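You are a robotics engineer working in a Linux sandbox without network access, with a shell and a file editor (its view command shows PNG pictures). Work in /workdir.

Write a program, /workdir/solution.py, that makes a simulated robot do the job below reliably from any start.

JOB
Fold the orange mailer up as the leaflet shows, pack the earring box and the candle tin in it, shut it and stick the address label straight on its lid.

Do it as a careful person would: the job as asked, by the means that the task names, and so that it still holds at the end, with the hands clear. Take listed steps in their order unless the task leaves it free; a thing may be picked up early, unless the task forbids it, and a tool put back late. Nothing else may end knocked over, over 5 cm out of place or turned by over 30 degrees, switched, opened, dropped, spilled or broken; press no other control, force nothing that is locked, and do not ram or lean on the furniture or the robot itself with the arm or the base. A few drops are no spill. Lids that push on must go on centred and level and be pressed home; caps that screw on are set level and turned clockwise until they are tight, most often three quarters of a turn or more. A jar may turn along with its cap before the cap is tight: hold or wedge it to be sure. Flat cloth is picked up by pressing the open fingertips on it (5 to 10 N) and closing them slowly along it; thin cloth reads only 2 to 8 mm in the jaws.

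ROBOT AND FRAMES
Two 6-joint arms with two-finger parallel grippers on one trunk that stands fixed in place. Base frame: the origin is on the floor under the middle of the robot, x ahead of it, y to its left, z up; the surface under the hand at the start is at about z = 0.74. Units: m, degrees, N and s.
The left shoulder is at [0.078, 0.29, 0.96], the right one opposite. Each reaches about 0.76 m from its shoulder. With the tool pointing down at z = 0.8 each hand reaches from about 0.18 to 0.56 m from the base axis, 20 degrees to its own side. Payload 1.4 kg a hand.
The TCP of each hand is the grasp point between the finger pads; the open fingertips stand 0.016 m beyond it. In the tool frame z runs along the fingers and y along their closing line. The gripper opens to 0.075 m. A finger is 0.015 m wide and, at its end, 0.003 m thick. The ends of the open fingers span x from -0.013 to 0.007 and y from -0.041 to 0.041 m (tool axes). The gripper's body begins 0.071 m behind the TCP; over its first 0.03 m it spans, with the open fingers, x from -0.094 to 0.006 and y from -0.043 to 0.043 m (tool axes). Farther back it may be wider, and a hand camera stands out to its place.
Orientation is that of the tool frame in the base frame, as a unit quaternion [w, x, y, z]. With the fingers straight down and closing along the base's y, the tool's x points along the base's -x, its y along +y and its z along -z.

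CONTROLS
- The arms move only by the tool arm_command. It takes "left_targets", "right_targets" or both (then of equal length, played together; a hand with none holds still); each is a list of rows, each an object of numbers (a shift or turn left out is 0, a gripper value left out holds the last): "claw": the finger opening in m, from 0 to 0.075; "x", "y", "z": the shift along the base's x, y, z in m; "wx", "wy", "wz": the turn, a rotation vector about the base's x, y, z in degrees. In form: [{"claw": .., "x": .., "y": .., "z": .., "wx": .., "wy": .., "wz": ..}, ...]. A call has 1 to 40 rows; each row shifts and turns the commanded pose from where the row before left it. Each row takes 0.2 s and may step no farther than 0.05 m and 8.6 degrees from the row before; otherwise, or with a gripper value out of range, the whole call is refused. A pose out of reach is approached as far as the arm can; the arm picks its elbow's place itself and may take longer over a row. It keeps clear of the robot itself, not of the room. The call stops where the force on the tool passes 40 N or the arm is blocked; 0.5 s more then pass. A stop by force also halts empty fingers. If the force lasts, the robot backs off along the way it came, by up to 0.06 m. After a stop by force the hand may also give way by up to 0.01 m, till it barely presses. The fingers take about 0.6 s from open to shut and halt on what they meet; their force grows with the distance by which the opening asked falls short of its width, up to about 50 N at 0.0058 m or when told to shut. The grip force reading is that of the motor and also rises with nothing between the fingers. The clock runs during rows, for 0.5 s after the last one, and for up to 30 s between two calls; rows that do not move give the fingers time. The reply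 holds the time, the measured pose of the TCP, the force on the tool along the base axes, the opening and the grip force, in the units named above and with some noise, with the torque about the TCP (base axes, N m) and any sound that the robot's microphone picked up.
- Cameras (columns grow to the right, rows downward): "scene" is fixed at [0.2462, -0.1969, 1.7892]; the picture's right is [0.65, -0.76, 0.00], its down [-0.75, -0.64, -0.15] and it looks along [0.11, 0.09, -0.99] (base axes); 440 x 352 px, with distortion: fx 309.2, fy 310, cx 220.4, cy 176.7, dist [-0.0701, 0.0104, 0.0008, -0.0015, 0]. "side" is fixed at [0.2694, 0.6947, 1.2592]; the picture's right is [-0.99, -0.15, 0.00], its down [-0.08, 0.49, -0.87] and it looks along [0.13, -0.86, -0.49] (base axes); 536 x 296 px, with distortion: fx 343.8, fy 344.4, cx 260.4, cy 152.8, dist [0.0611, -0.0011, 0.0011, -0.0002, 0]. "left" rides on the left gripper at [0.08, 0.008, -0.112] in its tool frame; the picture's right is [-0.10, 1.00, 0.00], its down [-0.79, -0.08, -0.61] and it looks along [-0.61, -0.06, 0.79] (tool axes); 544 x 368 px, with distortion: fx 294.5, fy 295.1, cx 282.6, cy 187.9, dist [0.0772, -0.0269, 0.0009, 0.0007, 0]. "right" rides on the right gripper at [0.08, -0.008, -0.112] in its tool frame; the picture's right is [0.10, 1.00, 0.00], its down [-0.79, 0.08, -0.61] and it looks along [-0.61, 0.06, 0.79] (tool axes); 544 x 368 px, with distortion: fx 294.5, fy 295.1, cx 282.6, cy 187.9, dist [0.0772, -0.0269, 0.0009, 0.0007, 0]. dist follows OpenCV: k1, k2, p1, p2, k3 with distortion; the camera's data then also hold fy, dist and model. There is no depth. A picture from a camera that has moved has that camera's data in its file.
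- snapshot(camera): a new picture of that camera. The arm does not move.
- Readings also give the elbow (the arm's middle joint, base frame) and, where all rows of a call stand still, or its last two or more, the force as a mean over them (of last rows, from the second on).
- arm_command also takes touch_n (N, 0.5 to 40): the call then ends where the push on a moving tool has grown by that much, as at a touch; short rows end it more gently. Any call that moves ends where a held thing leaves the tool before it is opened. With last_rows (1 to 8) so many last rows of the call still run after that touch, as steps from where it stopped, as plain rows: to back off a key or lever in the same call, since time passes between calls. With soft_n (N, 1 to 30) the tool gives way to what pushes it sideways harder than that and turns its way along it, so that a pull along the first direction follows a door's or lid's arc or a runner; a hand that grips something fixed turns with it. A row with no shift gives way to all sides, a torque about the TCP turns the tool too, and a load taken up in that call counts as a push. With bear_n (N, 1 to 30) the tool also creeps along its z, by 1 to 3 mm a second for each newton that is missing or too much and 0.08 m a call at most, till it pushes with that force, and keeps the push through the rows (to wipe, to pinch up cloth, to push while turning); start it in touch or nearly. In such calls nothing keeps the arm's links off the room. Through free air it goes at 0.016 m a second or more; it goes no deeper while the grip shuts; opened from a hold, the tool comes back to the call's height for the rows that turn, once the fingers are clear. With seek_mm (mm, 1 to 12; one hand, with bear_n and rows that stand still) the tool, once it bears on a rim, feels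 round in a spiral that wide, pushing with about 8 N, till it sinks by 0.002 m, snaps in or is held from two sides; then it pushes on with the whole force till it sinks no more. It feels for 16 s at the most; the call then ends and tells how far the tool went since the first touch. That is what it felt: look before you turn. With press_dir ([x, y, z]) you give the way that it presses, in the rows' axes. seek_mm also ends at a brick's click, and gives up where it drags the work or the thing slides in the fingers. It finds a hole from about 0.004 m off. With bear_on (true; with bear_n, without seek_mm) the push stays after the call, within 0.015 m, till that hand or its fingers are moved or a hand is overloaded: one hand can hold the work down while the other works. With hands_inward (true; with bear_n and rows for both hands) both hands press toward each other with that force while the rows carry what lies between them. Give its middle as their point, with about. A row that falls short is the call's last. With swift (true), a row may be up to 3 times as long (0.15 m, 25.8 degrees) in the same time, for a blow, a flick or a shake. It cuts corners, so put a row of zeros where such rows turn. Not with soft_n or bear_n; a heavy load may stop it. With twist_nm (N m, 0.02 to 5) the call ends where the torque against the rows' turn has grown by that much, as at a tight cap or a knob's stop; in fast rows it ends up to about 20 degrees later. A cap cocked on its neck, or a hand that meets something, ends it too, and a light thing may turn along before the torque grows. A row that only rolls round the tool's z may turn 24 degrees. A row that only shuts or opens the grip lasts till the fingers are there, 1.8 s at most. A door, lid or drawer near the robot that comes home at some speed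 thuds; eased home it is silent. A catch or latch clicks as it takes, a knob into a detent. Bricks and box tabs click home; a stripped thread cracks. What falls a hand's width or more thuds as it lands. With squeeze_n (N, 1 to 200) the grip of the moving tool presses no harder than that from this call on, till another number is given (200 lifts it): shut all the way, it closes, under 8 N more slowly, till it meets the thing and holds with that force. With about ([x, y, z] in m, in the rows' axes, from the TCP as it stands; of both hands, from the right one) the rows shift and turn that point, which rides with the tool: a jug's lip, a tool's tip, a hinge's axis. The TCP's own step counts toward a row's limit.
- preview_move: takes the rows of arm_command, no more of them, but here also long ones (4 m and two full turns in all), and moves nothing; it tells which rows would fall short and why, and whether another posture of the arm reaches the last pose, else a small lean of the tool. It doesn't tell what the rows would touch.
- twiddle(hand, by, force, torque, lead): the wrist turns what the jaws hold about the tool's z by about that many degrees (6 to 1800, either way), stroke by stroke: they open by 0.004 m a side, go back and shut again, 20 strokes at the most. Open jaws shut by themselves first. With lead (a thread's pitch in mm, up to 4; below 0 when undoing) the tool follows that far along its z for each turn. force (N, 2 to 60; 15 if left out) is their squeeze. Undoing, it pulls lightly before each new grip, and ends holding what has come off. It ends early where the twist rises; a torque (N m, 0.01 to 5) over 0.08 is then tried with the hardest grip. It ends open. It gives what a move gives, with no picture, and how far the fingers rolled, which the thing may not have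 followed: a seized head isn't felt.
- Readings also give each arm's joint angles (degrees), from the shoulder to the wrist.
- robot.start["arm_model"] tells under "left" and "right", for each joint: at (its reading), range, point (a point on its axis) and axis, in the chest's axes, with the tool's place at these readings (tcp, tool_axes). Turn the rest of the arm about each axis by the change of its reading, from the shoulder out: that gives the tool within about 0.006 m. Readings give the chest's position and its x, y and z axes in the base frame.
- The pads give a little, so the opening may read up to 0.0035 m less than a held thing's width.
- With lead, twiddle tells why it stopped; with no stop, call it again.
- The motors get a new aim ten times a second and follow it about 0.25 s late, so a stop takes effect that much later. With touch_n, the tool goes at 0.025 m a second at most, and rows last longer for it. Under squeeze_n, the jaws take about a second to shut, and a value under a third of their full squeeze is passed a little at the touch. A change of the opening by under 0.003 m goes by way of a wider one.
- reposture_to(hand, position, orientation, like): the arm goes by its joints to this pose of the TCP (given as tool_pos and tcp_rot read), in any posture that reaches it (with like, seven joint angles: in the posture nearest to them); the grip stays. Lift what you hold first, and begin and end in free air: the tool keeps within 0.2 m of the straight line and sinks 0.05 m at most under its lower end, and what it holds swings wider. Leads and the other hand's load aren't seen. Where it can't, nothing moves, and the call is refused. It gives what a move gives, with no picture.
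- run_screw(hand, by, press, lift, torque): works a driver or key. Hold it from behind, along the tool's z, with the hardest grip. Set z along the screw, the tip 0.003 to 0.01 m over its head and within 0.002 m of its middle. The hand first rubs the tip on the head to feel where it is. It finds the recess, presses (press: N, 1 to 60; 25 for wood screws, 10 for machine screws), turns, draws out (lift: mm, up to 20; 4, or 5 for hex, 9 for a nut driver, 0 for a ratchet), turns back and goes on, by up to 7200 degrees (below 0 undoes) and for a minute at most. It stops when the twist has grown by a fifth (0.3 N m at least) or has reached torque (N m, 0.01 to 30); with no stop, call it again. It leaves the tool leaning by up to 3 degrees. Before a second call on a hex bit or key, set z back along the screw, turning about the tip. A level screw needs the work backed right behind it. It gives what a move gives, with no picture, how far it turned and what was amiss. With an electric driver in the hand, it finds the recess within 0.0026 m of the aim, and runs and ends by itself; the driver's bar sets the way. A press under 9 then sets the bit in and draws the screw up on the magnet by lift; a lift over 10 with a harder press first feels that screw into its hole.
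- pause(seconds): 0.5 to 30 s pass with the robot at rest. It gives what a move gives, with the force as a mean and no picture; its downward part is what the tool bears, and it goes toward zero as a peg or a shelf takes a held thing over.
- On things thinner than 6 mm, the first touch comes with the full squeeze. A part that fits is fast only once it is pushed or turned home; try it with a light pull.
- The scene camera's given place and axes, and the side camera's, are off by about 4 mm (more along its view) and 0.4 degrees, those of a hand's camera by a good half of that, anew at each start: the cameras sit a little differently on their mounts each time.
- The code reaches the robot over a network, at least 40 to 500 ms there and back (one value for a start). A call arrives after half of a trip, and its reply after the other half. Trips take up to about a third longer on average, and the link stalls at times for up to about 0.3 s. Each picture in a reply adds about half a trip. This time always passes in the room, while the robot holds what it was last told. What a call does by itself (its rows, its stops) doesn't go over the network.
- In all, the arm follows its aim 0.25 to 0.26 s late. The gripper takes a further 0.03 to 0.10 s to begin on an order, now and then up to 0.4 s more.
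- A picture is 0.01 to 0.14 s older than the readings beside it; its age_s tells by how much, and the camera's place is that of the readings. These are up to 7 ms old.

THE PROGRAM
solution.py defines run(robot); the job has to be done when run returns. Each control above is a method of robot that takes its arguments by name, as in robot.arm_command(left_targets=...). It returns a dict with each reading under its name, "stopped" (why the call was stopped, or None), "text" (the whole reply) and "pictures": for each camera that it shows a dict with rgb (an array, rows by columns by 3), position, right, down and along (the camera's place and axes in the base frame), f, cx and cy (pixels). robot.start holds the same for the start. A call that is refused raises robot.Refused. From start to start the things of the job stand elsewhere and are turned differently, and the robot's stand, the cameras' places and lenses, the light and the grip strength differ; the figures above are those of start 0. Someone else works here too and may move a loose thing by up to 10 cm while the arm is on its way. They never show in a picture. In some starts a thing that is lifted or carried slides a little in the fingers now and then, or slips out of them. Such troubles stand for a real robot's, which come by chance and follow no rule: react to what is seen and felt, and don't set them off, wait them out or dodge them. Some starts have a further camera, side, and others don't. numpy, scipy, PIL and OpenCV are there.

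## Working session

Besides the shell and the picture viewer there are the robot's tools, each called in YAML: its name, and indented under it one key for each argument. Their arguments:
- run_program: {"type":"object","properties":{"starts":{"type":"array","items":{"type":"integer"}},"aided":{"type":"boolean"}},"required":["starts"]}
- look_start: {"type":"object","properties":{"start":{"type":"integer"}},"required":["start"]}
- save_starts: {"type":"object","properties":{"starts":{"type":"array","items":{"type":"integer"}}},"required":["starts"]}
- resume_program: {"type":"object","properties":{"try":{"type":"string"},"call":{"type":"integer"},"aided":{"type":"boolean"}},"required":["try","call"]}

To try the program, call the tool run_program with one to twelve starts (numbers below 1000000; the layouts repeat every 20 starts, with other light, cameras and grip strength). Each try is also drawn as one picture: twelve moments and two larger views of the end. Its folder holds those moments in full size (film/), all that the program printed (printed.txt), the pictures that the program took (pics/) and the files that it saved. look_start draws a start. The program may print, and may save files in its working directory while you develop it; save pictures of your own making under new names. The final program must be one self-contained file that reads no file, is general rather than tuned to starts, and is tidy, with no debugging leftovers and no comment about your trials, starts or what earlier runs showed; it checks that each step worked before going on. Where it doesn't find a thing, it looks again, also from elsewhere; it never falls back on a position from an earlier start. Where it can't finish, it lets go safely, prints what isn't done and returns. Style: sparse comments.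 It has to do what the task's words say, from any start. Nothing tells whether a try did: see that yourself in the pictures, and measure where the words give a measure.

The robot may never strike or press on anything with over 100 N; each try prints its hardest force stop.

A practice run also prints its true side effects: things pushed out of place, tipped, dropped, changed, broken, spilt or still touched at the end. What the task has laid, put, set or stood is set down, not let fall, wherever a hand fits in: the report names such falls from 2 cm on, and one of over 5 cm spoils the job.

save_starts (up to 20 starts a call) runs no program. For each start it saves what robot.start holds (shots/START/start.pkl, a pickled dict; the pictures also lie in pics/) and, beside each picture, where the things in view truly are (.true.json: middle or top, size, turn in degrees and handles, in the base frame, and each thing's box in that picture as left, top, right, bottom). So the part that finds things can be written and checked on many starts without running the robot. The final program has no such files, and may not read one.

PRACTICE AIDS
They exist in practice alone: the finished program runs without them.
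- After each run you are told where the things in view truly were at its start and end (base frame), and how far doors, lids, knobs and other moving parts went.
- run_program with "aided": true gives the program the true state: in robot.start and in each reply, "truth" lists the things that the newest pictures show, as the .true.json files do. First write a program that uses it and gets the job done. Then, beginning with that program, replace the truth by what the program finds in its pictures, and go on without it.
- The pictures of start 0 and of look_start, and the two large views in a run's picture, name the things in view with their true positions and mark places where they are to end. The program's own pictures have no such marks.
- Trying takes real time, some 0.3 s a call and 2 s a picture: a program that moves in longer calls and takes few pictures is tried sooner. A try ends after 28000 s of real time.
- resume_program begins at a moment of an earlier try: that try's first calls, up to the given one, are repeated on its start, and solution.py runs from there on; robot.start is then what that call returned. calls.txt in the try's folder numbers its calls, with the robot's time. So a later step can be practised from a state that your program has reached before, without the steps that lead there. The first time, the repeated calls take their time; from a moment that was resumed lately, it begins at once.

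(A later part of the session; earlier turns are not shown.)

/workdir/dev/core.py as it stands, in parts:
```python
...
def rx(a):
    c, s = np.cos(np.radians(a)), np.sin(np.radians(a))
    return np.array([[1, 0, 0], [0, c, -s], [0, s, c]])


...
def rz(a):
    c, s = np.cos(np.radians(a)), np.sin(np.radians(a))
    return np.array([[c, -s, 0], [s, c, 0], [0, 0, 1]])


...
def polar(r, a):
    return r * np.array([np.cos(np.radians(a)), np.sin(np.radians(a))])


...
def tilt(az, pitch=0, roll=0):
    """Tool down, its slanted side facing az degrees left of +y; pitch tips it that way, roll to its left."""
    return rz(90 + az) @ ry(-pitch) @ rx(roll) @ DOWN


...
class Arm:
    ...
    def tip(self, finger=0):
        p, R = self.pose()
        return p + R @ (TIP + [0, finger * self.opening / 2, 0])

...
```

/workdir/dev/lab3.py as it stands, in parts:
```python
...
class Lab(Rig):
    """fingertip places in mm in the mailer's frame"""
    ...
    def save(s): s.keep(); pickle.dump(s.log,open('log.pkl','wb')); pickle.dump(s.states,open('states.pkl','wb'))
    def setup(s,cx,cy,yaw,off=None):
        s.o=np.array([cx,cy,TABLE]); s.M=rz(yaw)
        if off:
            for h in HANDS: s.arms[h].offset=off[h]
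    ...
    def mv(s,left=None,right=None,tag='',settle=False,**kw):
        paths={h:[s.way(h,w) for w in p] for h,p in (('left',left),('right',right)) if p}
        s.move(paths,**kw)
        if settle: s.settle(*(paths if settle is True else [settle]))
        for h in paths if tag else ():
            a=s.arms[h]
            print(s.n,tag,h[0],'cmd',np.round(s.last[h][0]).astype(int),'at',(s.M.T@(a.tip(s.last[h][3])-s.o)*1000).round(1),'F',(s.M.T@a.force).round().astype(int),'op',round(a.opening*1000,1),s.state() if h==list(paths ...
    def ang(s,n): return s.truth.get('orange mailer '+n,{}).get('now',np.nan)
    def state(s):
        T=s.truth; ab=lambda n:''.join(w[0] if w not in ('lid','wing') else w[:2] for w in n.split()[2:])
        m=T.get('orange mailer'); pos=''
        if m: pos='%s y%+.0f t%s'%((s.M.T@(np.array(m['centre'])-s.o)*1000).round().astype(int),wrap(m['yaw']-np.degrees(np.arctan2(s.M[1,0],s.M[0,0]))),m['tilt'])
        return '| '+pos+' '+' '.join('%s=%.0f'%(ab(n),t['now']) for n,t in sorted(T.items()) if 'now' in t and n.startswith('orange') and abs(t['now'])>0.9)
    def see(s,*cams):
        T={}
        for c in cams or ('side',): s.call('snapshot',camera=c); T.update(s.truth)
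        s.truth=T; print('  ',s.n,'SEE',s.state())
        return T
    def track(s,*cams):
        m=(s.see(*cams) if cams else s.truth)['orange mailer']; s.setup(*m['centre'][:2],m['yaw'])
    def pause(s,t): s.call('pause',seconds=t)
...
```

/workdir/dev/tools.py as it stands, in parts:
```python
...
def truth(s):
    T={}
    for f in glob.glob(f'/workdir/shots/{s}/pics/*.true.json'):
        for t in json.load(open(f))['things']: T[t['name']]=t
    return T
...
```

resume_program:
  try: "021_start17"
  call: 10
  aided: true

```text
start 17: the program ran to its end; ended at 50 s after 18 calls; force stops 0; side effects: none; picture: runs/023_start17/film.png
truly, at the start (base frame, m): orange mailer middle [0.376, -0.01, 0.741], turned -97.0 degrees; earring box middle [0.351, 0.301, 0.748], turned -130.0 degrees; orange mailer inside top [0.38, -0.011, 0.743], turned -97.0 degrees; candle tin middle [0.451, 0.268, 0.748], turned -139.0 degrees; address label middle [0.388, -0.325, 0.815], turned -88.0 degrees; orange mailer right front ear middle [0.285, -0.102, 0.741], turned to -0.0 degrees (shut 90.0, open 0.0); orange mailer front wall middle [0.296, 0.0, 0.741], turned to 0.0 degrees (shut 90.0, open 0.0); orange mailer right outer wall middle [0.362, -0.122, 0.741], turned to -0.0 degrees (shut 90.0, open 0.0); orange mailer right wall top middle [0.358, -0.154, 0.741], turned to -0.0 degrees (shut 90.0, open 0.0); orange mailer right inner wall middle [0.354, -0.185, 0.741], turned to -0.0 degrees (shut 90.0, open 0.0); orange mailer left inner wall middle [0.398, 0.165, 0.741], turned to -0.0 degrees (shut 90.0, open 0.0); orange mailer left wall top middle [0.394, 0.134, 0.741], turned to -0.0 degrees (shut 90.0, open 0.0); orange mailer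 left front ear middle [0.31, 0.101, 0.741], turned to -0.0 degrees (shut 90.0, open 0.0); orange mailer left outer wall middle [0.39, 0.102, 0.741], turned to -0.0 degrees (shut 90.0, open 0.0); orange mailer right back ear middle [0.442, -0.121, 0.741], turned to 0.0 degrees (shut 90.0, open 0.0); orange mailer back wall middle [0.456, -0.02, 0.741], turned to -0.0 degrees (shut 90.0, open 0.0)
truly, at the end (base frame, m): orange mailer middle [0.367, -0.043, 0.742], turned -27.0 degrees; earring box middle [0.351, 0.301, 0.748], turned -130.0 degrees; orange mailer inside top [0.369, -0.04, 0.743], turned -27.0 degrees; candle tin middle [0.451, 0.268, 0.748], turned -139.0 degrees; address label middle [0.388, -0.325, 0.815], turned -88.0 degrees; orange mailer tuck flap middle [0.472, 0.166, 0.743], turned to 0.2 degrees (shut 90.0, open 0.0); orange mailer lid middle [0.439, 0.099, 0.742], turned to 0.7 degrees (shut 90.0, open 0.0); orange mailer back wall middle [0.403, 0.029, 0.742], turned to 0.0 degrees (shut 90.0, open 0.0); orange mailer left lid wing middle [0.355, 0.141, 0.742], turned to 0.5 degrees (shut 90.0, open 0.0); orange mailer right back ear middle [0.494, -0.018, 0.742], turned to 0.2 degrees (shut 90.0, open 0.0); orange mailer right outer wall middle [0.468, -0.094, 0.742], turned to 0.0 degrees (shut 90.0, open 0.0); orange mailer right lid wing middle [0.522, 0.058, 0.742], turned to 0.2 degrees (shut 90.0, open 0.0); orange mailer right wall top middle [0.497, -0.108, 0.742], turned to 0.1 degrees (shut 90.0, open 0.0); orange mailer front wall middle [0.332, -0.115, 0.742], turned to -0.2 degrees (shut 90.0, open 0.0); orange mailer left back ear middle [0.311, 0.073, 0.742], turned to 0.3 degrees (shut 90.0, open 0.0); orange mailer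 right front ear middle [0.424, -0.16, 0.742], turned to -0.1 degrees (shut 90.0, open 0.0)
truly, parts that move: orange mailer right front ear turns from 90 (shut) to 0 (open) degrees: -0 at the start, -0.1 to -0 on the way, -0.1 at the end; orange mailer front wall turns from 90 (shut) to 0 (open) degrees: 0 at the start, -0.2 to 0.1 on the way, -0.2 at the end; orange mailer right outer wall turns from 90 (shut) to 0 (open) degrees: -0 at the start, -0 to 0.1 on the way, 0 at the end; orange mailer right wall top turns from 90 (shut) to 0 (open) degrees: -0 at the start, -0 to 0.1 on the way, 0.1 at the end; orange mailer right inner wall turns from 90 (shut) to 0 (open) degrees: -0 at the start, -0 to -0 on the way, -0 at the end; orange mailer left inner wall turns from 90 (shut) to 0 (open) degrees: -0 at the start, -0 to -0 on the way, -0 at the end; orange mailer left wall top turns from 90 (shut) to 0 (open) degrees: -0 at the start, -0 to -0 on the way, -0 at the end; orange mailer left front ear turns from 90 (shut) to 0 (open) degrees: -0 at the start, -0 to 0.1 on the way, 0 at the end
12 edge r cmd [  30 -108   -3] at [  30.3 -107.9   -2. ] F [ 0 -9  0] op 48.6 | [0 0 2] y+0 t0 
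13 48 r cmd [ 30 -55 117] at [ 36.8 -18.4 112.5] F [-3 -3 -1] op 47.9 | [1 0 2] y+0 t0 
14 rest r cmd [  30 -129   37] at [  32.3 -127.7   39.1] F [-1  1  3] op 47.9 | [1 0 2] y+0 t0 
15 95 r cmd [ 30  64 138] at [ 30.3  73.5 143.1] F [-2 -3 -1] op 47.9 | [1 0 2] y+1 t0 
16 100 r cmd [ 30  76 137] at [ 30.7  84.6 141.2] F [-3 -4 -1] op 47.9 | [1 0 2] y+1 t0 
17 rest r cmd [ 30 -19 120] at [ 32.1 -18.  121.8] F [2 3 0] op 47.9 | [0 0 2] y+1 t0 
18 110 r cmd [ 30  99 131] at [ 31.5 106.5 132.3] F [-2 -6  0] op 47.9 | [0 0 2] y+1 t0 
19 rest r cmd [ 30   4 131] at [ 30.9   3.8 131.2] F [2 3 0] op 47.9 | [0 0 2] y+1 t0 
20 120 r cmd [ 30 121 120] at [ 31.4 125.3 120.9] F [-3 -5 -1] op 47.9 | [0 0 2] y+1 t0 
21 rest r cmd [ 30  27 137] at [ 31.9  27.2 136.7] F [1 3 0] op 47.9 | [0 0 2] y+1 t0 
   24 SEE | [0 0 2] y+1 t0 
25 off l cmd [-20 230 130] at [-19.1 234.  125.2] F [1 1 0] op 2.0 | [0 1 2] y+0 t0 
   28 SEE | [0 1 2] y+0 t0
```

```bash
cd /workdir; cat > solution.py <<'E'
import sys; sys.path.insert(0,'/workdir/dev')
from lab3 import *
def run(robot):
    L=Lab(robot,'021',10)
    try:
        a=L.arms['right']; X=30
        def rd():
            p=L.M.T@(a.tip(-1)-L.o)*1000; f=L.M.T@a.force; b,fr=L.ang('back wall'),L.ang('front wall')
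            e=polar(103,b)+polar(58,b+fr)
            return '(y%.1f z%.1f|F%.0f %.0f|f%.1f b%.1f|d%.1f)'%(*p[1:],*f[1:],fr,b,e[1]-p[2])
        T=lambda y,p,r: rz(y)@rx(r)@tilt(-90,p,0)
        for yaw,ps in ((0,(0,)),(8,(25,)),(-8,(-25,)),(0,(25,)),(0,(20,-20)),(12,(35,)),(8,(25,))):
            F=8; B=T(yaw,0,8); f=(0,F,0.6)
            L.mv(right=[((X,-85,12),B,2,0,N,150),((X,-85,0),N,N,N,N,40),(N,N,N,N,(0,0,-3)),((X,-85,15),N,N,N,N,150),((X,-120,15),N,50,-1),((X,-120,8),)])
            L.mv(right=[((X,-120,-3),N,N,N,N,30),(N,N,N,N,(0,0,-3)),((X,-108,-3),N,N,N,(0,0,-3),40),(N,N,N,N,(0,F,-4),80)]); out=[rd()]
            L.mv(right=[((X,-108,10),N,N,N,f,50)]+[(N,T(yaw,p,8),N,N,f,100) for p in ps]); out.append(rd())
            L.mv(right=[(N,T(0,ps[-1],35),N,N,f,100)]); out.append(rd())
            L.mv(right=[((X,-96,14),N,N,N,(0,5,1.5),50)]); out.append(rd())
            L.mv(right=[((X,-108,10),N,N,N,N,100),((X,-135,20),B)]); 
            print(yaw,ps,*out,L.state()[:14]); L.track()
    finally: L.save()
E
```

```text
(no output)
```

resume_program:
  try: "021_start17"
  call: 10
  aided: true

```text
start 17: the program ran to its end; ended at 109 s after 42 calls; force stops 0; side effects: order box back is still touched; picture: runs/024_start17/film.png
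truly, at the start (base frame, m): orange mailer middle [0.376, -0.01, 0.741], turned -97.0 degrees; earring box middle [0.351, 0.301, 0.748], turned -130.0 degrees; orange mailer inside top [0.38, -0.011, 0.743], turned -97.0 degrees; candle tin middle [0.451, 0.268, 0.748], turned -139.0 degrees; address label middle [0.388, -0.325, 0.815], turned -88.0 degrees; orange mailer right front ear middle [0.285, -0.102, 0.741], turned to -0.0 degrees (shut 90.0, open 0.0); orange mailer front wall middle [0.296, 0.0, 0.741], turned to 0.0 degrees (shut 90.0, open 0.0); orange mailer right outer wall middle [0.362, -0.122, 0.741], turned to -0.0 degrees (shut 90.0, open 0.0); orange mailer right wall top middle [0.358, -0.154, 0.741], turned to -0.0 degrees (shut 90.0, open 0.0); orange mailer right inner wall middle [0.354, -0.185, 0.741], turned to -0.0 degrees (shut 90.0, open 0.0); orange mailer left inner wall middle [0.398, 0.165, 0.741], turned to -0.0 degrees (shut 90.0, open 0.0); orange mailer left wall top middle [0.394, 0.134, 0.741], turned to -0.0 degrees (shut 90.0, open 0.0); orange mailer left front ear middle [0.31, 0.101, 0.741], turned to -0.0 degrees (shut 90.0, open 0.0); orange mailer left outer wall middle [0.39, 0.102, 0.741], turned to -0.0 degrees (shut 90.0, open 0.0); orange mailer right back ear middle [0.442, -0.121, 0.741], turned to 0.0 degrees (shut 90.0, open 0.0); orange mailer back wall middle [0.456, -0.02, 0.741], turned to -0.0 degrees (shut 90.0, open 0.0)
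truly, at the end (base frame, m): orange mailer middle [0.375, -0.042, 0.742], turned -23.0 degrees; earring box middle [0.351, 0.301, 0.748], turned -130.0 degrees; orange mailer inside top [0.377, -0.038, 0.743], turned -23.0 degrees; candle tin middle [0.451, 0.268, 0.748], turned -139.0 degrees; address label middle [0.388, -0.325, 0.815], turned -88.0 degrees; orange mailer back wall middle [0.407, 0.032, 0.741], turned to -0.0 degrees (shut 90.0, open 0.0); orange mailer lid middle [0.438, 0.104, 0.742], turned to 0.2 degrees (shut 90.0, open 0.0); orange mailer front wall middle [0.344, -0.116, 0.742], turned to 1.2 degrees (shut 90.0, open 0.0); orange mailer left lid wing middle [0.352, 0.141, 0.742], turned to 0.3 degrees (shut 90.0, open 0.0); orange mailer left back ear middle [0.312, 0.071, 0.742], turned to 0.2 degrees (shut 90.0, open 0.0); orange mailer right front ear middle [0.438, -0.155, 0.742], turned to 0.0 degrees (shut 90.0, open 0.0); orange mailer right lid wing middle [0.524, 0.068, 0.742], turned to 0.2 degrees (shut 90.0, open 0.0); orange mailer tuck flap middle [0.467, 0.173, 0.742], turned to 0.2 degrees (shut 90.0, open 0.0); orange mailer right back ear middle [0.5, -0.01, 0.742], turned to 0.2 degrees (shut 90.0, open 0.0); orange mailer left front ear middle [0.25, -0.075, 0.742], turned to 0.1 degrees (shut 90.0, open 0.0); orange mailer left outer wall middle [0.272, 0.002, 0.742], turned to 0.1 degrees (shut 90.0, open 0.0)
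truly, parts that move: orange mailer right front ear turns from 90 (shut) to 0 (open) degrees: -0 at the start, -0 to -0 on the way, 0 at the end; orange mailer front wall turns from 90 (shut) to 0 (open) degrees: 0 at the start, 0 to 1.4 on the way, 1.2 at the end; orange mailer right outer wall turns from 90 (shut) to 0 (open) degrees: -0 at the start, -0 to 0.1 on the way, -0 at the end; orange mailer right wall top turns from 90 (shut) to 0 (open) degrees: -0 at the start, -0 to -0 on the way, -0 at the end; orange mailer right inner wall turns from 90 (shut) to 0 (open) degrees: -0 at the start, -0 to -0 on the way, -0 at the end; orange mailer left inner wall turns from 90 (shut) to 0 (open) degrees: -0 at the start, -0 to -0 on the way, -0 at the end; orange mailer left wall top turns from 90 (shut) to 0 (open) degrees: -0 at the start, -0 to -0 on the way, 0 at the end; orange mailer left front ear turns from 90 (shut) to 0 (open) degrees: -0 at the start, -0 to 0.1 on the way, 0.1 at the end
0 (0,) (y-108.9 z-3.0|F-7 2|f-0.0 b-0.0|d3.0) (y-107.6 z13.0|F-6 -2|f1.3 b4.9|d2.0) (y-108.5 z10.7|F-5 -1|f1.4 b4.0|d2.0) (y-107.9 z10.1|F-9 1|f1.4 b3.8|d2.0) | [0 1 2] y+1 
8 (25,) (y-110.0 z-3.4|F-7 2|f-0.0 b-0.0|d3.4) (y-54.7 z34.4|F1 -0|f1.2 b-0.0|d-33.2) (y-70.4 z35.8|F0 1|f1.2 b-0.0|d-34.6) (y-67.4 z35.5|F-1 -1|f1.2 b-0.0|d-34.3) | [3 1 2] y+1 
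-8 (-25,) (y-110.6 z-3.4|F-8 3|f-0.0 b-0.0|d3.4) (y-76.2 z17.7|F0 2|f1.1 b-0.1|d-16.8) (y-85.1 z20.2|F1 -1|f1.1 b-0.1|d-19.3) (y-77.2 z26.4|F-1 0|f1.1 b-0.1|d-25.6) | [0 0 2] y+0 
0 (25,) (y-109.3 z-3.6|F-7 2|f0.1 b-0.1|d3.4) (y-107.2 z12.1|F-3 -2|f1.1 b2.9|d-2.8) (y-109.9 z9.1|F-6 2|f1.1 b2.3|d-1.5) (y-109.5 z8.5|F-8 -2|f1.1 b1.8|d-2.3) | [1 0 2] y+0 
0 (20, -20) (y-109.0 z-3.2|F-9 3|f-0.0 b-0.1|d2.9) (y-74.0 z18.8|F-3 1|f1.2 b-0.1|d-17.8) (y-83.9 z21.0|F2 -1|f1.2 b-0.1|d-20.1) (y-77.7 z26.1|F-1 0|f1.2 b-0.1|d-25.1) | [1 0 2] y+1 
12 (35,) (y-109.8 z-3.5|F-9 3|f-0.0 b-0.0|d3.5) (y-56.7 z36.0|F1 -1|f1.2 b-0.1|d-35.1) (y-69.1 z36.4|F1 2|f1.2 b-0.1|d-35.5) (y-66.6 z36.8|F-2 -2|f1.2 b-0.1|d-35.9) | [1 1 2] y+0 
8 (25,) (y-109.7 z-3.4|F-5 2|f-0.0 b-0.1|d3.1) (y-55.7 z34.2|F2 -1|f1.2 b-0.0|d-33.0) (y-73.1 z35.5|F-2 -0|f1.2 b-0.0|d-34.3) (y-68.8 z35.9|F-1 -2|f1.2 b-0.0|d-34.7) | [1 0 2] y+1
```

```bash
cd /workdir; cat > solution.py <<'E'
import sys; sys.path.insert(0,'/workdir/dev')
from lab3 import *
def run(robot):
    L=Lab(robot,'021',10)
    try:
        a=L.arms['right']; X=30
        def rd():
            p=L.M.T@(a.tip(-1)-L.o)*1000; f=L.M.T@a.force; b,fr=L.ang('back wall'),L.ang('front wall')
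            e=polar(103,b)+polar(58,b+fr)
            return '(y%.1f z%.1f|F%.0f %.0f|f%.1f b%.1f|d%.1f)'%(*p[1:],*f[1:],fr,b,e[1]-p[2])
        T=lambda r: tilt(-90,0,r)
        for r,F2 in ((10,7),(16,7),(22,7),(30,5),(12,4),(38,5)):
            F=8; B=T(8); f=(0,F,0.6)
            L.mv(right=[((X,-85,12),B,2,0,N,150),((X,-85,0),N,N,N,N,40),(N,N,N,N,(0,0,-3)),((X,-85,15),N,N,N,N,150),((X,-120,15),N,50,-1),((X,-120,8),)])
            L.mv(right=[((X,-120,-3),N,N,N,N,30),(N,N,N,N,(0,0,-3)),((X,-108,-3),N,N,N,(0,0,-3),40),(N,N,N,N,(0,F,-3),80),((X,-108,12),N,N,N,f,50),((X,-108,4),N,N,N,f,50),((X,-122,4),T(r),N,N,N,150)]); out=['prime f%.1f b%.1f'%(L.ang('front wall'),L.ang('back wall'))]
            L.mv(right=[((X,-120,-3),N,N,N,N,30),(N,N,N,N,(0,0,-3)),((X,-108,-3),N,N,N,(0,0,-3),40),(N,N,N,N,(0,F2,-3),80)]); out.append(rd())
            L.mv(right=[((X,-108,10),N,N,N,(0,F2,0.6),50),(N,T(max(r,36)),N,N,(0,F2,0.6),100)]); out.append(rd())
            L.mv(right=[((X,-96,14),N,N,N,(0,5,1.5),50)]); out.append(rd())
            L.mv(right=[((X,-108,10),N,N,N,N,100),((X,-135,20),B)]); 
            print(r,F2,*out,L.state()[:14]); L.track()
    finally: L.save()
E
```

```text
(no output)
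```

resume_program:
  try: "021_start17"
  call: 10
  aided: true

```text
start 17: the program ran to its end; ended at 101 s after 36 calls; force stops 0; side effects: order box back is still touched; picture: runs/025_start17/film.png
truly, at the start (base frame, m): orange mailer middle [0.376, -0.01, 0.741], turned -97.0 degrees; earring box middle [0.351, 0.301, 0.748], turned -130.0 degrees; orange mailer inside top [0.38, -0.011, 0.743], turned -97.0 degrees; candle tin middle [0.451, 0.268, 0.748], turned -139.0 degrees; address label middle [0.388, -0.325, 0.815], turned -88.0 degrees; orange mailer right front ear middle [0.285, -0.102, 0.741], turned to -0.0 degrees (shut 90.0, open 0.0); orange mailer front wall middle [0.296, 0.0, 0.741], turned to 0.0 degrees (shut 90.0, open 0.0); orange mailer right outer wall middle [0.362, -0.122, 0.741], turned to -0.0 degrees (shut 90.0, open 0.0); orange mailer right wall top middle [0.358, -0.154, 0.741], turned to -0.0 degrees (shut 90.0, open 0.0); orange mailer right inner wall middle [0.354, -0.185, 0.741], turned to -0.0 degrees (shut 90.0, open 0.0); orange mailer left inner wall middle [0.398, 0.165, 0.741], turned to -0.0 degrees (shut 90.0, open 0.0); orange mailer left wall top middle [0.394, 0.134, 0.741], turned to -0.0 degrees (shut 90.0, open 0.0); orange mailer left front ear middle [0.31, 0.101, 0.741], turned to -0.0 degrees (shut 90.0, open 0.0); orange mailer left outer wall middle [0.39, 0.102, 0.741], turned to -0.0 degrees (shut 90.0, open 0.0); orange mailer right back ear middle [0.442, -0.121, 0.741], turned to 0.0 degrees (shut 90.0, open 0.0); orange mailer back wall middle [0.456, -0.02, 0.741], turned to -0.0 degrees (shut 90.0, open 0.0)
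truly, at the end (base frame, m): orange mailer middle [0.371, -0.043, 0.742], turned -25.0 degrees; earring box middle [0.351, 0.301, 0.748], turned -130.0 degrees; orange mailer inside top [0.373, -0.039, 0.743], turned -25.0 degrees; candle tin middle [0.451, 0.268, 0.748], turned -139.0 degrees; address label middle [0.388, -0.325, 0.815], turned -88.0 degrees; orange mailer back wall middle [0.405, 0.03, 0.741], turned to -0.1 degrees (shut 90.0, open 0.0); orange mailer lid middle [0.438, 0.102, 0.742], turned to 0.3 degrees (shut 90.0, open 0.0); orange mailer front wall middle [0.338, -0.116, 0.742], turned to 0.3 degrees (shut 90.0, open 0.0); orange mailer right front ear middle [0.431, -0.158, 0.742], turned to 0.0 degrees (shut 90.0, open 0.0); orange mailer left lid wing middle [0.354, 0.141, 0.742], turned to 0.3 degrees (shut 90.0, open 0.0); orange mailer left back ear middle [0.312, 0.072, 0.742], turned to 0.2 degrees (shut 90.0, open 0.0); orange mailer right lid wing middle [0.523, 0.063, 0.742], turned to 0.2 degrees (shut 90.0, open 0.0); orange mailer tuck flap middle [0.47, 0.17, 0.742], turned to 0.2 degrees (shut 90.0, open 0.0); orange mailer right back ear middle [0.498, -0.014, 0.742], turned to 0.1 degrees (shut 90.0, open 0.0); orange mailer right outer wall middle [0.474, -0.09, 0.742], turned to 0.0 degrees (shut 90.0, open 0.0); orange mailer left front ear middle [0.245, -0.072, 0.742], turned to 0.1 degrees (shut 90.0, open 0.0)
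truly, parts that move: orange mailer right front ear turns from 90 (shut) to 0 (open) degrees: -0 at the start, -0 to -0 on the way, 0 at the end; orange mailer front wall turns from 90 (shut) to 0 (open) degrees: 0 at the start, 0 to 2.9 on the way, 0.3 at the end; orange mailer right outer wall turns from 90 (shut) to 0 (open) degrees: -0 at the start, -0 to 0.1 on the way, 0 at the end; orange mailer right wall top turns from 90 (shut) to 0 (open) degrees: -0 at the start, -0 to -0 on the way, -0 at the end; orange mailer right inner wall turns from 90 (shut) to 0 (open) degrees: -0 at the start, -0 to -0 on the way, -0 at the end; orange mailer left inner wall turns from 90 (shut) to 0 (open) degrees: -0 at the start, -0 to -0 on the way, -0 at the end; orange mailer left wall top turns from 90 (shut) to 0 (open) degrees: -0 at the start, -0 to -0 on the way, 0 at the end; orange mailer left front ear turns from 90 (shut) to 0 (open) degrees: -0 at the start, -0 to 0.1 on the way, 0.1 at the end
10 7 prime f0.9 b-0.1 (y-109.1 z-3.4|F-6 2|f0.2 b-0.0|d3.6) (y-109.2 z9.5|F-5 1|f1.0 b4.1|d3.0) (y-108.2 z8.5|F-8 0|f1.0 b3.7|d2.9) | [1 0 2] y+1 
16 7 prime f1.1 b-0.1 (y-109.4 z-3.2|F-8 4|f0.4 b-0.1|d3.4) (y-109.2 z8.0|F-6 0|f1.0 b3.6|d3.1) (y-108.6 z6.9|F-9 0|f1.0 b3.2|d3.1) | [0 1 2] y+0 
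22 7 prime f1.0 b-0.1 (y-110.0 z-2.9|F-5 4|f-0.0 b-0.0|d2.9) (y-85.7 z22.2|F1 -0|f1.0 b-0.0|d-21.2) (y-75.5 z26.5|F-0 -0|f1.0 b-0.0|d-25.5) | [1 0 2] y+1 
30 5 prime f1.1 b-0.1 (y-110.4 z-3.1|F-6 4|f0.3 b-0.1|d3.1) (y-89.3 z21.8|F-0 1|f0.3 b-0.1|d-21.7) (y-77.4 z26.9|F-2 1|f0.3 b-0.1|d-26.8) | [0 0 2] y+0 
12 4 prime f0.9 b-0.1 (y-110.3 z-3.8|F-4 3|f0.6 b-0.1|d4.1) (y-110.3 z7.6|F-3 1|f1.0 b4.1|d4.9) (y-100.0 z11.2|F-4 -1|f2.9 b8.2|d14.6) | [1 0 2] y+0 
38 5 prime f0.9 b-0.1 (y-110.6 z-3.2|F-7 6|f0.5 b-0.1|d3.4) (y-93.8 z21.6|F-1 -0|f0.3 b-0.1|d-21.6) (y-77.6 z29.2|F-1 -2|f0.3 b-0.1|d-29.2) | [0 0 2] y+0
```

```bash
cd /workdir; cat > solution.py <<'E'
import sys; sys.path.insert(0,'/workdir/dev')
from lab3 import *
def run(robot):
    L=Lab(robot,'021',10)
    try:
        a=L.arms['right']; X=30
        L.mv(left=[(N,N,N,N,(0,-4,-27),60)])
        def rd():
            p=L.M.T@(a.tip(-1)-L.o)*1000; f=L.M.T@a.force; b,fr=L.ang('back wall'),L.ang('front wall')
            e=polar(103,b)+polar(58,b+fr)
            return '(y%.1f z%.1f|F%.0f %.0f|f%.1f b%.1f|d%.1f)'%(*p[1:],*f[1:],fr,b,e[1]-p[2])
        T=lambda r: tilt(-90,0,r)
        for flat,r,F1,F2,v in ((1,8,4,12,60),(1,8,4,15,60),(1,4,4,12,60),(1,14,4,12,60),(1,8,6,12,25),(0,8,3,10,60),(0,8,3,10,60),(0,14,3,10,60)):
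            B=T(r)
            def arc(an,F,v):
                y,z=polar(159,an); f=polar(F,-an)+polar(2.5*min(1,an/15),90-an)
                return ((X,51.5-y,z-3),B,50,-1,(0,*f),v)
            if flat: L.mv(right=[((X,-85,12),B,2,0,N,150),((X,-85,0),N,N,N,N,40),(N,N,N,N,(0,0,-3)),((X,-85,15),N,N,N,N,150),((X,-120,15),N,50,-1),((X,-120,8),)])
            else: L.mv(right=[((X,-120,8),B,50,-1,N,150),((X,-120,-3),N,N,N,N,30),(N,N,N,N,(0,0,-3)),((X,-108,-3),N,N,N,(0,0,-3),40),(N,N,N,N,(0,8,-3),80),((X,-108,12),N,N,N,(0,8,0.6),50),((X,-108,5),N,N,N,(0,8,0.6),50),((X,-122,5),N,N,N,N,150)])
            L.mv(right=[((X,-120,-3),N,N,N,N,30),(N,N,N,N,(0,0,-3)),((X,-108,-3),N,N,N,(0,0,-3),40),(N,N,N,N,(0,F1,-3),60)]); out=[rd()]
            L.mv(right=[arc(0.5,F1+1,40),arc(2,F2,80),arc(5,F2,v),arc(10,F2,v),arc(15.5,F2,v)]); out.append(rd())
            L.mv(right=[((X,-108,20),N,N,N,(0,5,0),100),((X,-135,20),B)]); 
            print(flat,r,F1,F2,v,*out,L.state()[:14],L.ang('back wall')); L.track()
    finally: L.save()
E
```

```text
(no output)
```

resume_program:
  try: "021_start17"
  call: 10
  aided: true

```text
start 17: the program ran to its end; ended at 99 s after 33 calls; force stops 0; side effects: order box back is still touched; picture: runs/026_start17/film.png
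truly, at the start (base frame, m): orange mailer middle [0.376, -0.01, 0.741], turned -97.0 degrees; earring box middle [0.351, 0.301, 0.748], turned -130.0 degrees; orange mailer inside top [0.38, -0.011, 0.743], turned -97.0 degrees; candle tin middle [0.451, 0.268, 0.748], turned -139.0 degrees; address label middle [0.388, -0.325, 0.815], turned -88.0 degrees; orange mailer right front ear middle [0.285, -0.102, 0.741], turned to -0.0 degrees (shut 90.0, open 0.0); orange mailer front wall middle [0.296, 0.0, 0.741], turned to 0.0 degrees (shut 90.0, open 0.0); orange mailer right outer wall middle [0.362, -0.122, 0.741], turned to -0.0 degrees (shut 90.0, open 0.0); orange mailer right wall top middle [0.358, -0.154, 0.741], turned to -0.0 degrees (shut 90.0, open 0.0); orange mailer right inner wall middle [0.354, -0.185, 0.741], turned to -0.0 degrees (shut 90.0, open 0.0); orange mailer left inner wall middle [0.398, 0.165, 0.741], turned to -0.0 degrees (shut 90.0, open 0.0); orange mailer left wall top middle [0.394, 0.134, 0.741], turned to -0.0 degrees (shut 90.0, open 0.0); orange mailer left front ear middle [0.31, 0.101, 0.741], turned to -0.0 degrees (shut 90.0, open 0.0); orange mailer left outer wall middle [0.39, 0.102, 0.741], turned to -0.0 degrees (shut 90.0, open 0.0); orange mailer right back ear middle [0.442, -0.121, 0.741], turned to 0.0 degrees (shut 90.0, open 0.0); orange mailer back wall middle [0.456, -0.02, 0.741], turned to -0.0 degrees (shut 90.0, open 0.0)
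truly, at the end (base frame, m): orange mailer middle [0.371, -0.044, 0.742], turned -25.0 degrees; earring box middle [0.351, 0.301, 0.748], turned -130.0 degrees; orange mailer inside top [0.372, -0.04, 0.743], turned -25.0 degrees; candle tin middle [0.451, 0.268, 0.748], turned -139.0 degrees; address label middle [0.388, -0.325, 0.815], turned -88.0 degrees; orange mailer back wall middle [0.405, 0.029, 0.741], turned to -0.1 degrees (shut 90.0, open 0.0); orange mailer lid middle [0.438, 0.101, 0.742], turned to 0.7 degrees (shut 90.0, open 0.0); orange mailer front wall middle [0.337, -0.117, 0.742], turned to 0.5 degrees (shut 90.0, open 0.0); orange mailer right front ear middle [0.43, -0.159, 0.742], turned to -0.0 degrees (shut 90.0, open 0.0); orange mailer left lid wing middle [0.353, 0.14, 0.742], turned to 0.4 degrees (shut 90.0, open 0.0); orange mailer left back ear middle [0.311, 0.071, 0.742], turned to 0.3 degrees (shut 90.0, open 0.0); orange mailer right lid wing middle [0.522, 0.062, 0.742], turned to 0.3 degrees (shut 90.0, open 0.0); orange mailer tuck flap middle [0.469, 0.169, 0.743], turned to 0.2 degrees (shut 90.0, open 0.0); orange mailer right back ear middle [0.497, -0.015, 0.742], turned to 0.2 degrees (shut 90.0, open 0.0); orange mailer right outer wall middle [0.473, -0.091, 0.742], turned to -0.0 degrees (shut 90.0, open 0.0); orange mailer left front ear middle [0.245, -0.073, 0.742], turned to -0.0 degrees (shut 90.0, open 0.0)
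truly, parts that move: orange mailer right front ear turns from 90 (shut) to 0 (open) degrees: -0 at the start, -0 to -0 on the way, -0 at the end; orange mailer front wall turns from 90 (shut) to 0 (open) degrees: 0 at the start, 0 to 7.4 on the way, 0.5 at the end; orange mailer right outer wall turns from 90 (shut) to 0 (open) degrees: -0 at the start, -0 to 0.1 on the way, -0 at the end; orange mailer right wall top turns from 90 (shut) to 0 (open) degrees: -0 at the start, -0 to 0.1 on the way, 0.1 at the end; orange mailer right inner wall turns from 90 (shut) to 0 (open) degrees: -0 at the start, -0 to -0 on the way, -0 at the end; orange mailer left inner wall turns from 90 (shut) to 0 (open) degrees: -0 at the start, -0 to -0 on the way, -0 at the end; orange mailer left wall top turns from 90 (shut) to 0 (open) degrees: -0 at the start, -0 to -0 on the way, 0 at the end; orange mailer left front ear turns from 90 (shut) to 0 (open) degrees: -0 at the start, -0 to 0.1 on the way, -0 at the end
1 8 4 12 60 (y-110.2 z-3.8|F-4 3|f-0.0 b-0.1|d3.6) (y-101.0 z42.1|F-9 -1|f6.2 b13.3|d0.9) | [1 0 2] y+1  0.1
1 8 4 15 60 (y-110.5 z-3.6|F-2 1|f-0.0 b-0.1|d3.3) (y-99.0 z43.5|F-10 0|f7.4 b13.4|d0.9) | [1 2 2] y+1  0.1
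1 4 4 12 60 (y-110.8 z-3.7|F-6 4|f-0.0 b-0.1|d3.4) (y-102.0 z43.1|F-9 -0|f6.5 b13.7|d1.4) | [0 0 2] y+0  -0.0
1 14 4 12 60 (y-111.1 z-3.4|F-5 3|f-0.0 b-0.1|d3.1) (y-73.9 z48.7|F0 -2|f0.1 b0.2|d-48.1) | [ 0 -1  2] y 0.2
1 8 6 12 25 (y-109.4 z-2.9|F-5 2|f-0.0 b-0.0|d2.9) (y-101.4 z41.7|F-6 -2|f6.3 b13.0|d0.7) | [1 0 2] y+0  0.2
0 8 3 10 60 (y-110.6 z-3.3|F-2 0|f0.9 b-0.1|d4.0) (y-102.2 z41.9|F-7 -1|f5.7 b13.7|d1.8) | [0 0 2] y+0  -0.0
0 8 3 10 60 (y-113.0 z-3.8|F-3 3|f0.8 b-0.1|d4.3) (y-102.6 z40.5|F-7 -1|f5.5 b13.2|d1.6) | [0 0 2] y+0  -0.1
0 14 3 10 60 (y-110.8 z-3.8|F-3 3|f0.3 b-0.1|d3.8) (y-102.7 z41.0|F-9 -0|f5.8 b13.1|d1.2) | [0 0 2] y+0  -0.1
```

```bash
cd /workdir
cat > solution.py <<'E'
import sys; sys.path.insert(0,'/workdir/dev')
from lab3 import *
def run(robot):
    L=Lab(robot,'021',10)
    try:
        a=L.arms['right']; X=30; T=lambda r: tilt(-90,0,r); B=T(6); C=T(29)
        L.mv(left=[(N,N,N,N,(0,-4,-27),60)])
        def arc(an,r,R,along,F,v,o=48):
            y,z=polar(r,an); f=polar(along,-an)+polar(F*min(1,an/15),90-an)
            return ((X,51.5-y,z-3*(an<12)),R,o,-1,(0,*f),v)
        L.mv(right=[((X,-125,8),B,72,-1,N,150),((X,-120,8),)],hold=2)
        L.mv(right=[((X,-120,-3),N,N,N,N,30),(N,N,N,N,(0,0,-3)),((X,-108,-3),N,N,N,(0,0,-3),40),(N,N,N,N,(0,4,-3),60)],tag='edge')
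        L.mv(right=[arc(0.5,159,B,5,2.5,40,72)]+[arc(k,159,T(6-k/6),12,2.5,60,72) for k in (2,5,10,15,20,30,40,48)],tag=48)
        if L.ang('back wall')<20: return
        L.mv(right=[arc(46,159,B,0,0,150),arc(35,185,B,0,0,150),arc(12,185,C,0,0,150)],tag='rest')
        L.mv(right=[arc(15,142,C,0,0,100)]+[arc(k,140,C,np.interp(k,(25,60),(2,0)),2.7,100) for k in range(25,96,10)],tag=95)
        for top in (100,110,120):
            L.mv(right=[arc(k,140,C,0,2.7,100) for k in range(top-10,top+1,10)],tag=top)
            L.mv(right=[arc(k,140,C,0,0,120) for k in range(top-10,top-45,-10)],tag='rest')
        L.see('right','side','left')
        L.mv(left=[((-20,98,3),N,N,N,N,100),((-20,140,60),N,N,N,N,150),((-20,230,130),tilt(-90,0,-10))],tag='off')
        L.see('right','side','left')
    finally: L.save()
E
```

```text
(no output)
```

resume_program:
  try: "021_start17"
  call: 10
  aided: true

```text
start 17: the program ran to its end; ended at 29 s after 4 calls; force stops 0; side effects: order box back is still touched; picture: runs/027_start17/film.png
truly, at the start (base frame, m): orange mailer middle [0.376, -0.01, 0.741], turned -97.0 degrees; earring box middle [0.351, 0.301, 0.748], turned -130.0 degrees; orange mailer inside top [0.38, -0.011, 0.743], turned -97.0 degrees; candle tin middle [0.451, 0.268, 0.748], turned -139.0 degrees; address label middle [0.388, -0.325, 0.815], turned -88.0 degrees; orange mailer right front ear middle [0.285, -0.102, 0.741], turned to -0.0 degrees (shut 90.0, open 0.0); orange mailer front wall middle [0.296, 0.0, 0.741], turned to 0.0 degrees (shut 90.0, open 0.0); orange mailer right outer wall middle [0.362, -0.122, 0.741], turned to -0.0 degrees (shut 90.0, open 0.0); orange mailer right wall top middle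 [0.358, -0.154, 0.741], turned to -0.0 degrees (shut 90.0, open 0.0); orange mailer right inner wall middle [0.354, -0.185, 0.741], turned to -0.0 degrees (shut 90.0, open 0.0); orange mailer left inner wall middle [0.398, 0.165, 0.741], turned to -0.0 degrees (shut 90.0, open 0.0); orange mailer left wall top middle [0.394, 0.134, 0.741], turned to -0.0 degrees (shut 90.0, open 0.0); orange mailer left front ear middle [0.31, 0.101, 0.741], turned to -0.0 degrees (shut 90.0, open 0.0); orange mailer left outer wall middle [0.39, 0.102, 0.741], turned to -0.0 degrees (shut 90.0, open 0.0); orange mailer right back ear middle [0.442, -0.121, 0.741], turned to 0.0 degrees (shut 90.0, open 0.0); orange mailer back wall middle [0.456, -0.02, 0.741], turned to -0.0 degrees (shut 90.0, open 0.0)
truly, at the end (base frame, m): orange mailer middle [0.367, -0.044, 0.748], turned -27.0 degrees; earring box middle [0.351, 0.301, 0.748], turned -130.0 degrees; orange mailer inside top [0.369, -0.04, 0.749], turned -27.0 degrees; candle tin middle [0.451, 0.268, 0.748], turned -139.0 degrees; address label middle [0.388, -0.325, 0.815], turned -88.0 degrees; orange mailer back wall middle [0.403, 0.028, 0.741], turned to 6.5 degrees (shut 90.0, open 0.0); orange mailer lid middle [0.439, 0.099, 0.742], turned to 0.6 degrees (shut 90.0, open 0.0); orange mailer left lid wing middle [0.356, 0.141, 0.742], turned to 0.5 degrees (shut 90.0, open 0.0); orange mailer left back ear middle [0.311, 0.073, 0.742], turned to 0.2 degrees (shut 90.0, open 0.0); orange mailer right lid wing middle [0.522, 0.057, 0.742], turned to 0.2 degrees (shut 90.0, open 0.0); orange mailer tuck flap middle [0.472, 0.166, 0.742], turned to 0.2 degrees (shut 90.0, open 0.0); orange mailer right back ear middle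 [0.494, -0.019, 0.742], turned to 0.1 degrees (shut 90.0, open 0.0); orange mailer right outer wall middle [0.468, -0.094, 0.748], turned to 0.1 degrees (shut 90.0, open 0.0); orange mailer left outer wall middle [0.267, 0.007, 0.748], turned to 0.3 degrees (shut 90.0, open 0.0); orange mailer front wall middle [0.332, -0.115, 0.757], turned to 0.1 degrees (shut 90.0, open 0.0); orange mailer right wall top middle [0.497, -0.108, 0.748], turned to -0.0 degrees (shut 90.0, open 0.0)
truly, parts that move: orange mailer right front ear turns from 90 (shut) to 0 (open) degrees: -0 at the start, -0 to -0 on the way, 0 at the end; orange mailer front wall turns from 90 (shut) to 0 (open) degrees: 0 at the start, 0 to 0.1 on the way, 0.1 at the end; orange mailer right outer wall turns from 90 (shut) to 0 (open) degrees: -0 at the start, -0 to 0.1 on the way, 0.1 at the end; orange mailer right wall top turns from 90 (shut) to 0 (open) degrees: -0 at the start, -0 to -0 on the way, -0 at the end; orange mailer right inner wall turns from 90 (shut) to 0 (open) degrees: -0 at the start, -0 to -0 on the way, -0 at the end; orange mailer left inner wall turns from 90 (shut) to 0 (open) degrees: -0 at the start, -0 to -0 on the way, -0 at the end; orange mailer left wall top turns from 90 (shut) to 0 (open) degrees: -0 at the start, -0 to -0 on the way, 0 at the end; orange mailer left front ear turns from 90 (shut) to 0 (open) degrees: -0 at the start, -0 to 0.1 on the way, 0.1 at the end
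13 edge r cmd [  30 -108   -3] at [  30.4 -109.9   -3.5] F [ 1 -3  1] op 72.0 | [0 0 2] y+0 t0 
14 48 r cmd [ 30 -55 118] at [ 39.1 -12.6 106.4] F [-1 -3  0] op 71.9 | [0 0 8] y+0 t7 bw=6
```

```bash
cd /workdir
cat > solution.py <<'E'
import sys; sys.path.insert(0,'/workdir/dev')
from lab3 import *
def run(robot):
    L=Lab(robot,'027',14)
    try:
        a=L.arms['right']; X=30; T=lambda r: tilt(-90,0,r); B=T(6); C=T(33)
        def arc(an,r,R,along,F,v,o=48):
            y,z=polar(r,an); f=polar(along,-an)+polar(F*min(1,an/15),90-an)
            return ((X,51.5-y,z),R,o,-1,(0,*f),v)
        L.mv(right=[((X,-70,110),B,60,-1,N,200),((X,-130,60),C),((X,-125,5),C,N,N,N,100),((X,-86,7),C,N,N,(0,4,1),60)],tag='under')
        L.mv(right=[arc(k,139,C,np.interp(k,(15,60),(3,0)),2.7,100) for k in range(15,96,10)],tag=95)
        for top in (100,110,120):
            L.mv(right=[arc(k,139,C,0,2.7,100) for k in range(top-10,top+1,10)],tag=top)
            L.mv(right=[arc(k,139,C,0,0,120) for k in range(top-10,top-45,-10)],tag='rest')
        L.see('right','side','left')
        L.mv(left=[((-20,98,3),N,N,N,N,100),((-20,140,60),N,N,N,N,150),((-20,230,130),tilt(-90,0,-10))],tag='off')
        L.see('right','side','left')
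    finally: L.save()
E
```

```text
(no output)
```

resume_program:
  try: "027_start17"
  call: 14
  aided: true

```text
start 17: the program ran to its end; ended at 55 s after 15 calls; force stops 0; side effects: order box front is still touched; picture: runs/028_start17/film.png
truly, at the start (base frame, m): orange mailer middle [0.376, -0.01, 0.741], turned -97.0 degrees; earring box middle [0.351, 0.301, 0.748], turned -130.0 degrees; orange mailer inside top [0.38, -0.011, 0.743], turned -97.0 degrees; candle tin middle [0.451, 0.268, 0.748], turned -139.0 degrees; address label middle [0.388, -0.325, 0.815], turned -88.0 degrees; orange mailer right front ear middle [0.285, -0.102, 0.741], turned to -0.0 degrees (shut 90.0, open 0.0); orange mailer front wall middle [0.296, 0.0, 0.741], turned to 0.0 degrees (shut 90.0, open 0.0); orange mailer right outer wall middle [0.362, -0.122, 0.741], turned to -0.0 degrees (shut 90.0, open 0.0); orange mailer right wall top middle [0.358, -0.154, 0.741], turned to -0.0 degrees (shut 90.0, open 0.0); orange mailer right inner wall middle [0.354, -0.185, 0.741], turned to -0.0 degrees (shut 90.0, open 0.0); orange mailer left inner wall middle [0.398, 0.165, 0.741], turned to -0.0 degrees (shut 90.0, open 0.0); orange mailer left wall top middle [0.394, 0.134, 0.741], turned to -0.0 degrees (shut 90.0, open 0.0); orange mailer left front ear middle [0.31, 0.101, 0.741], turned to -0.0 degrees (shut 90.0, open 0.0); orange mailer left outer wall middle [0.39, 0.102, 0.741], turned to -0.0 degrees (shut 90.0, open 0.0); orange mailer right back ear middle [0.442, -0.121, 0.741], turned to 0.0 degrees (shut 90.0, open 0.0); orange mailer back wall middle [0.456, -0.02, 0.741], turned to -0.0 degrees (shut 90.0, open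 0.0)
truly, at the end (base frame, m): orange mailer middle [0.394, 0.008, 0.791], turned -24.0 degrees; earring box middle [0.351, 0.301, 0.748], turned -130.0 degrees; orange mailer inside top [0.395, 0.011, 0.787], turned -24.0 degrees; candle tin middle [0.451, 0.268, 0.748], turned -139.0 degrees; address label middle [0.388, -0.325, 0.815], turned -88.0 degrees; orange mailer front wall middle [0.383, -0.016, 0.866], turned to 1.7 degrees (shut 90.0, open 0.0); orange mailer right front ear middle [0.476, -0.058, 0.865], turned to 0.0 degrees (shut 90.0, open 0.0); orange mailer left front ear middle [0.289, 0.026, 0.865], turned to 0.1 degrees (shut 90.0, open 0.0); orange mailer tuck flap middle [0.476, 0.191, 0.742], turned to 0.2 degrees (shut 90.0, open 0.0); orange mailer right outer wall middle [0.496, -0.038, 0.791], turned to 0.1 degrees (shut 90.0, open 0.0); orange mailer lid middle [0.445, 0.123, 0.741], turned to 0.8 degrees (shut 90.0, open 0.0); orange mailer right wall top middle [0.526, -0.051, 0.791], turned to -0.0 degrees (shut 90.0, open 0.0); orange mailer left lid wing middle [0.36, 0.161, 0.742], turned to 0.7 degrees (shut 90.0, open 0.0); orange mailer back wall middle [0.413, 0.051, 0.742], turned to 69.0 degrees (shut 90.0, open 0.0); orange mailer left outer wall middle [0.291, 0.054, 0.791], turned to -0.4 degrees (shut 90.0, open 0.0); orange mailer right lid wing middle [0.53, 0.085, 0.742], turned to 0.3 degrees (shut 90.0, open 0.0)
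truly, parts that move: orange mailer right front ear turns from 90 (shut) to 0 (open) degrees: -0 at the start, -0 to -0 on the way, 0 at the end; orange mailer front wall turns from 90 (shut) to 0 (open) degrees: 0 at the start, 0 to 3.6 on the way, 1.7 at the end; orange mailer right outer wall turns from 90 (shut) to 0 (open) degrees: -0 at the start, -0 to 0.2 on the way, 0.1 at the end; orange mailer right wall top turns from 90 (shut) to 0 (open) degrees: -0 at the start, -0 to -0 on the way, -0 at the end; orange mailer right inner wall turns from 90 (shut) to 0 (open) degrees: -0 at the start, -0 to -0 on the way, -0 at the end; orange mailer left inner wall turns from 90 (shut) to 0 (open) degrees: -0 at the start, -0 to -0 on the way, -0 at the end; orange mailer left wall top turns from 90 (shut) to 0 (open) degrees: -0 at the start, -0 to -0 on the way, 0 at the end; orange mailer left front ear turns from 90 (shut) to 0 (open) degrees: -0 at the start, -0 to 0.1 on the way, 0.1 at the end
15 under r cmd [ 30 -86   7] at [ 31.2 -86.9   9.2] F [-1 -4  1] op 59.8 | [ 0  1 14] y+0 t14 bw=14
16 95 r cmd [ 30  64 138] at [ 30.1  64.6 139.3] F [-1 -4 -1] op 48.3 | [ 0 56 53] y+1 t95 bw=94 fw=4 li=2
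17 100 r cmd [ 30  76 137] at [ 30.9  76.9 139.5] F [-2 -4 -1] op 48.1 | [ 0 60 52] y+1 t100 bw=99 fw=4 li=2
18 rest r cmd [ 30 -18 120] at [ 30.9 -18.8 119.6] F [2 3 0] op 48.1 | [ 0 26 47] y+1 t60 bw=60 fw=2 li=2
19 110 r cmd [ 30  99 131] at [ 29.7  99.3 130.7] F [-2 -4  0] op 48.1 | [-1 69 50] y+1 t110 bw=109 fw=2 li=2
20 rest r cmd [ 30   4 131] at [ 30.9   1.4 130.6] F [1 3 0] op 48.1 | [ 0 34 50] y+1 t70 bw=69 fw=2 li=2
21 120 r cmd [ 30 121 120] at [ 30.8 118.2 117.7] F [-2 -4  0] op 48.1 | [ 0 77 47] y+1 t119 bw=119 fw=2 li=2
22 rest r cmd [ 30  27 137] at [ 30.7  26.1 135.2] F [2 2 1] op 48.1 | [ 0 42 52] y+1 t80 bw=80 fw=2 li=2
   25 SEE | [ 0 42 52] y+1 t80 bw=80 fw=2 li=2
26 off l cmd [-20 230 130] at [-19.7 234.1 124.9] F [3 1 0] op 2.0 | [ 0 59 51] y+3 t70 bw=69 fw=2
   29 SEE | [ 0 59 51] y+3 t70 bw=69 fw=2
```

```bash
cd /workdir
cat > solution.py <<'E'
import sys; sys.path.insert(0,'/workdir/dev')
from lab3 import *
def run(robot):
    L=Lab(robot,'028',26)
    try:
        a=L.arms['right']; X=20; T=lambda r: tilt(-90,0,r); C=T(40)
        L.mv(right=[((30,-40,120),N,N,N,N,100)]); L.see('side','right','left')
        def frame():
            m=L.truth['orange mailer back wall']['centre']; yaw=L.truth['orange mailer']['yaw']
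            c=np.array(m[:2])-(rz(yaw)@[0,0.0804,0])[:2]; L.setup(*c,yaw)
        frame()
        def arc(an,F,v,r=135):
            y,z=polar(r,an); f=polar(F,90-an)
            return ((X,51.5-y,z+2),C,2,0,(0,*f),v)
        L.mv(left=[((0,245,20),T(-25),2,0,N,150),((0,245,3),N,N,N,N,30),(N,N,N,N,(0,0,-15),60)],right=[arc(45,0,150)])
        for top,wait in ((119,0),(119,15),(135,0),(150,0),(165,0),(178,0),(178,15)):
            L.mv(right=[arc(k,2,150) for k in np.linspace(60,top-8,6)]+[arc(top,2.5,80)],tag=top)
            if wait: L.pause(wait); print(L.state())
            L.mv(right=[arc(k,0,200) for k in np.linspace(top-10,45,6)],tag='rest')
        L.pause(20); L.see('side')
    finally: L.save()
E
```

```text
(no output)
```

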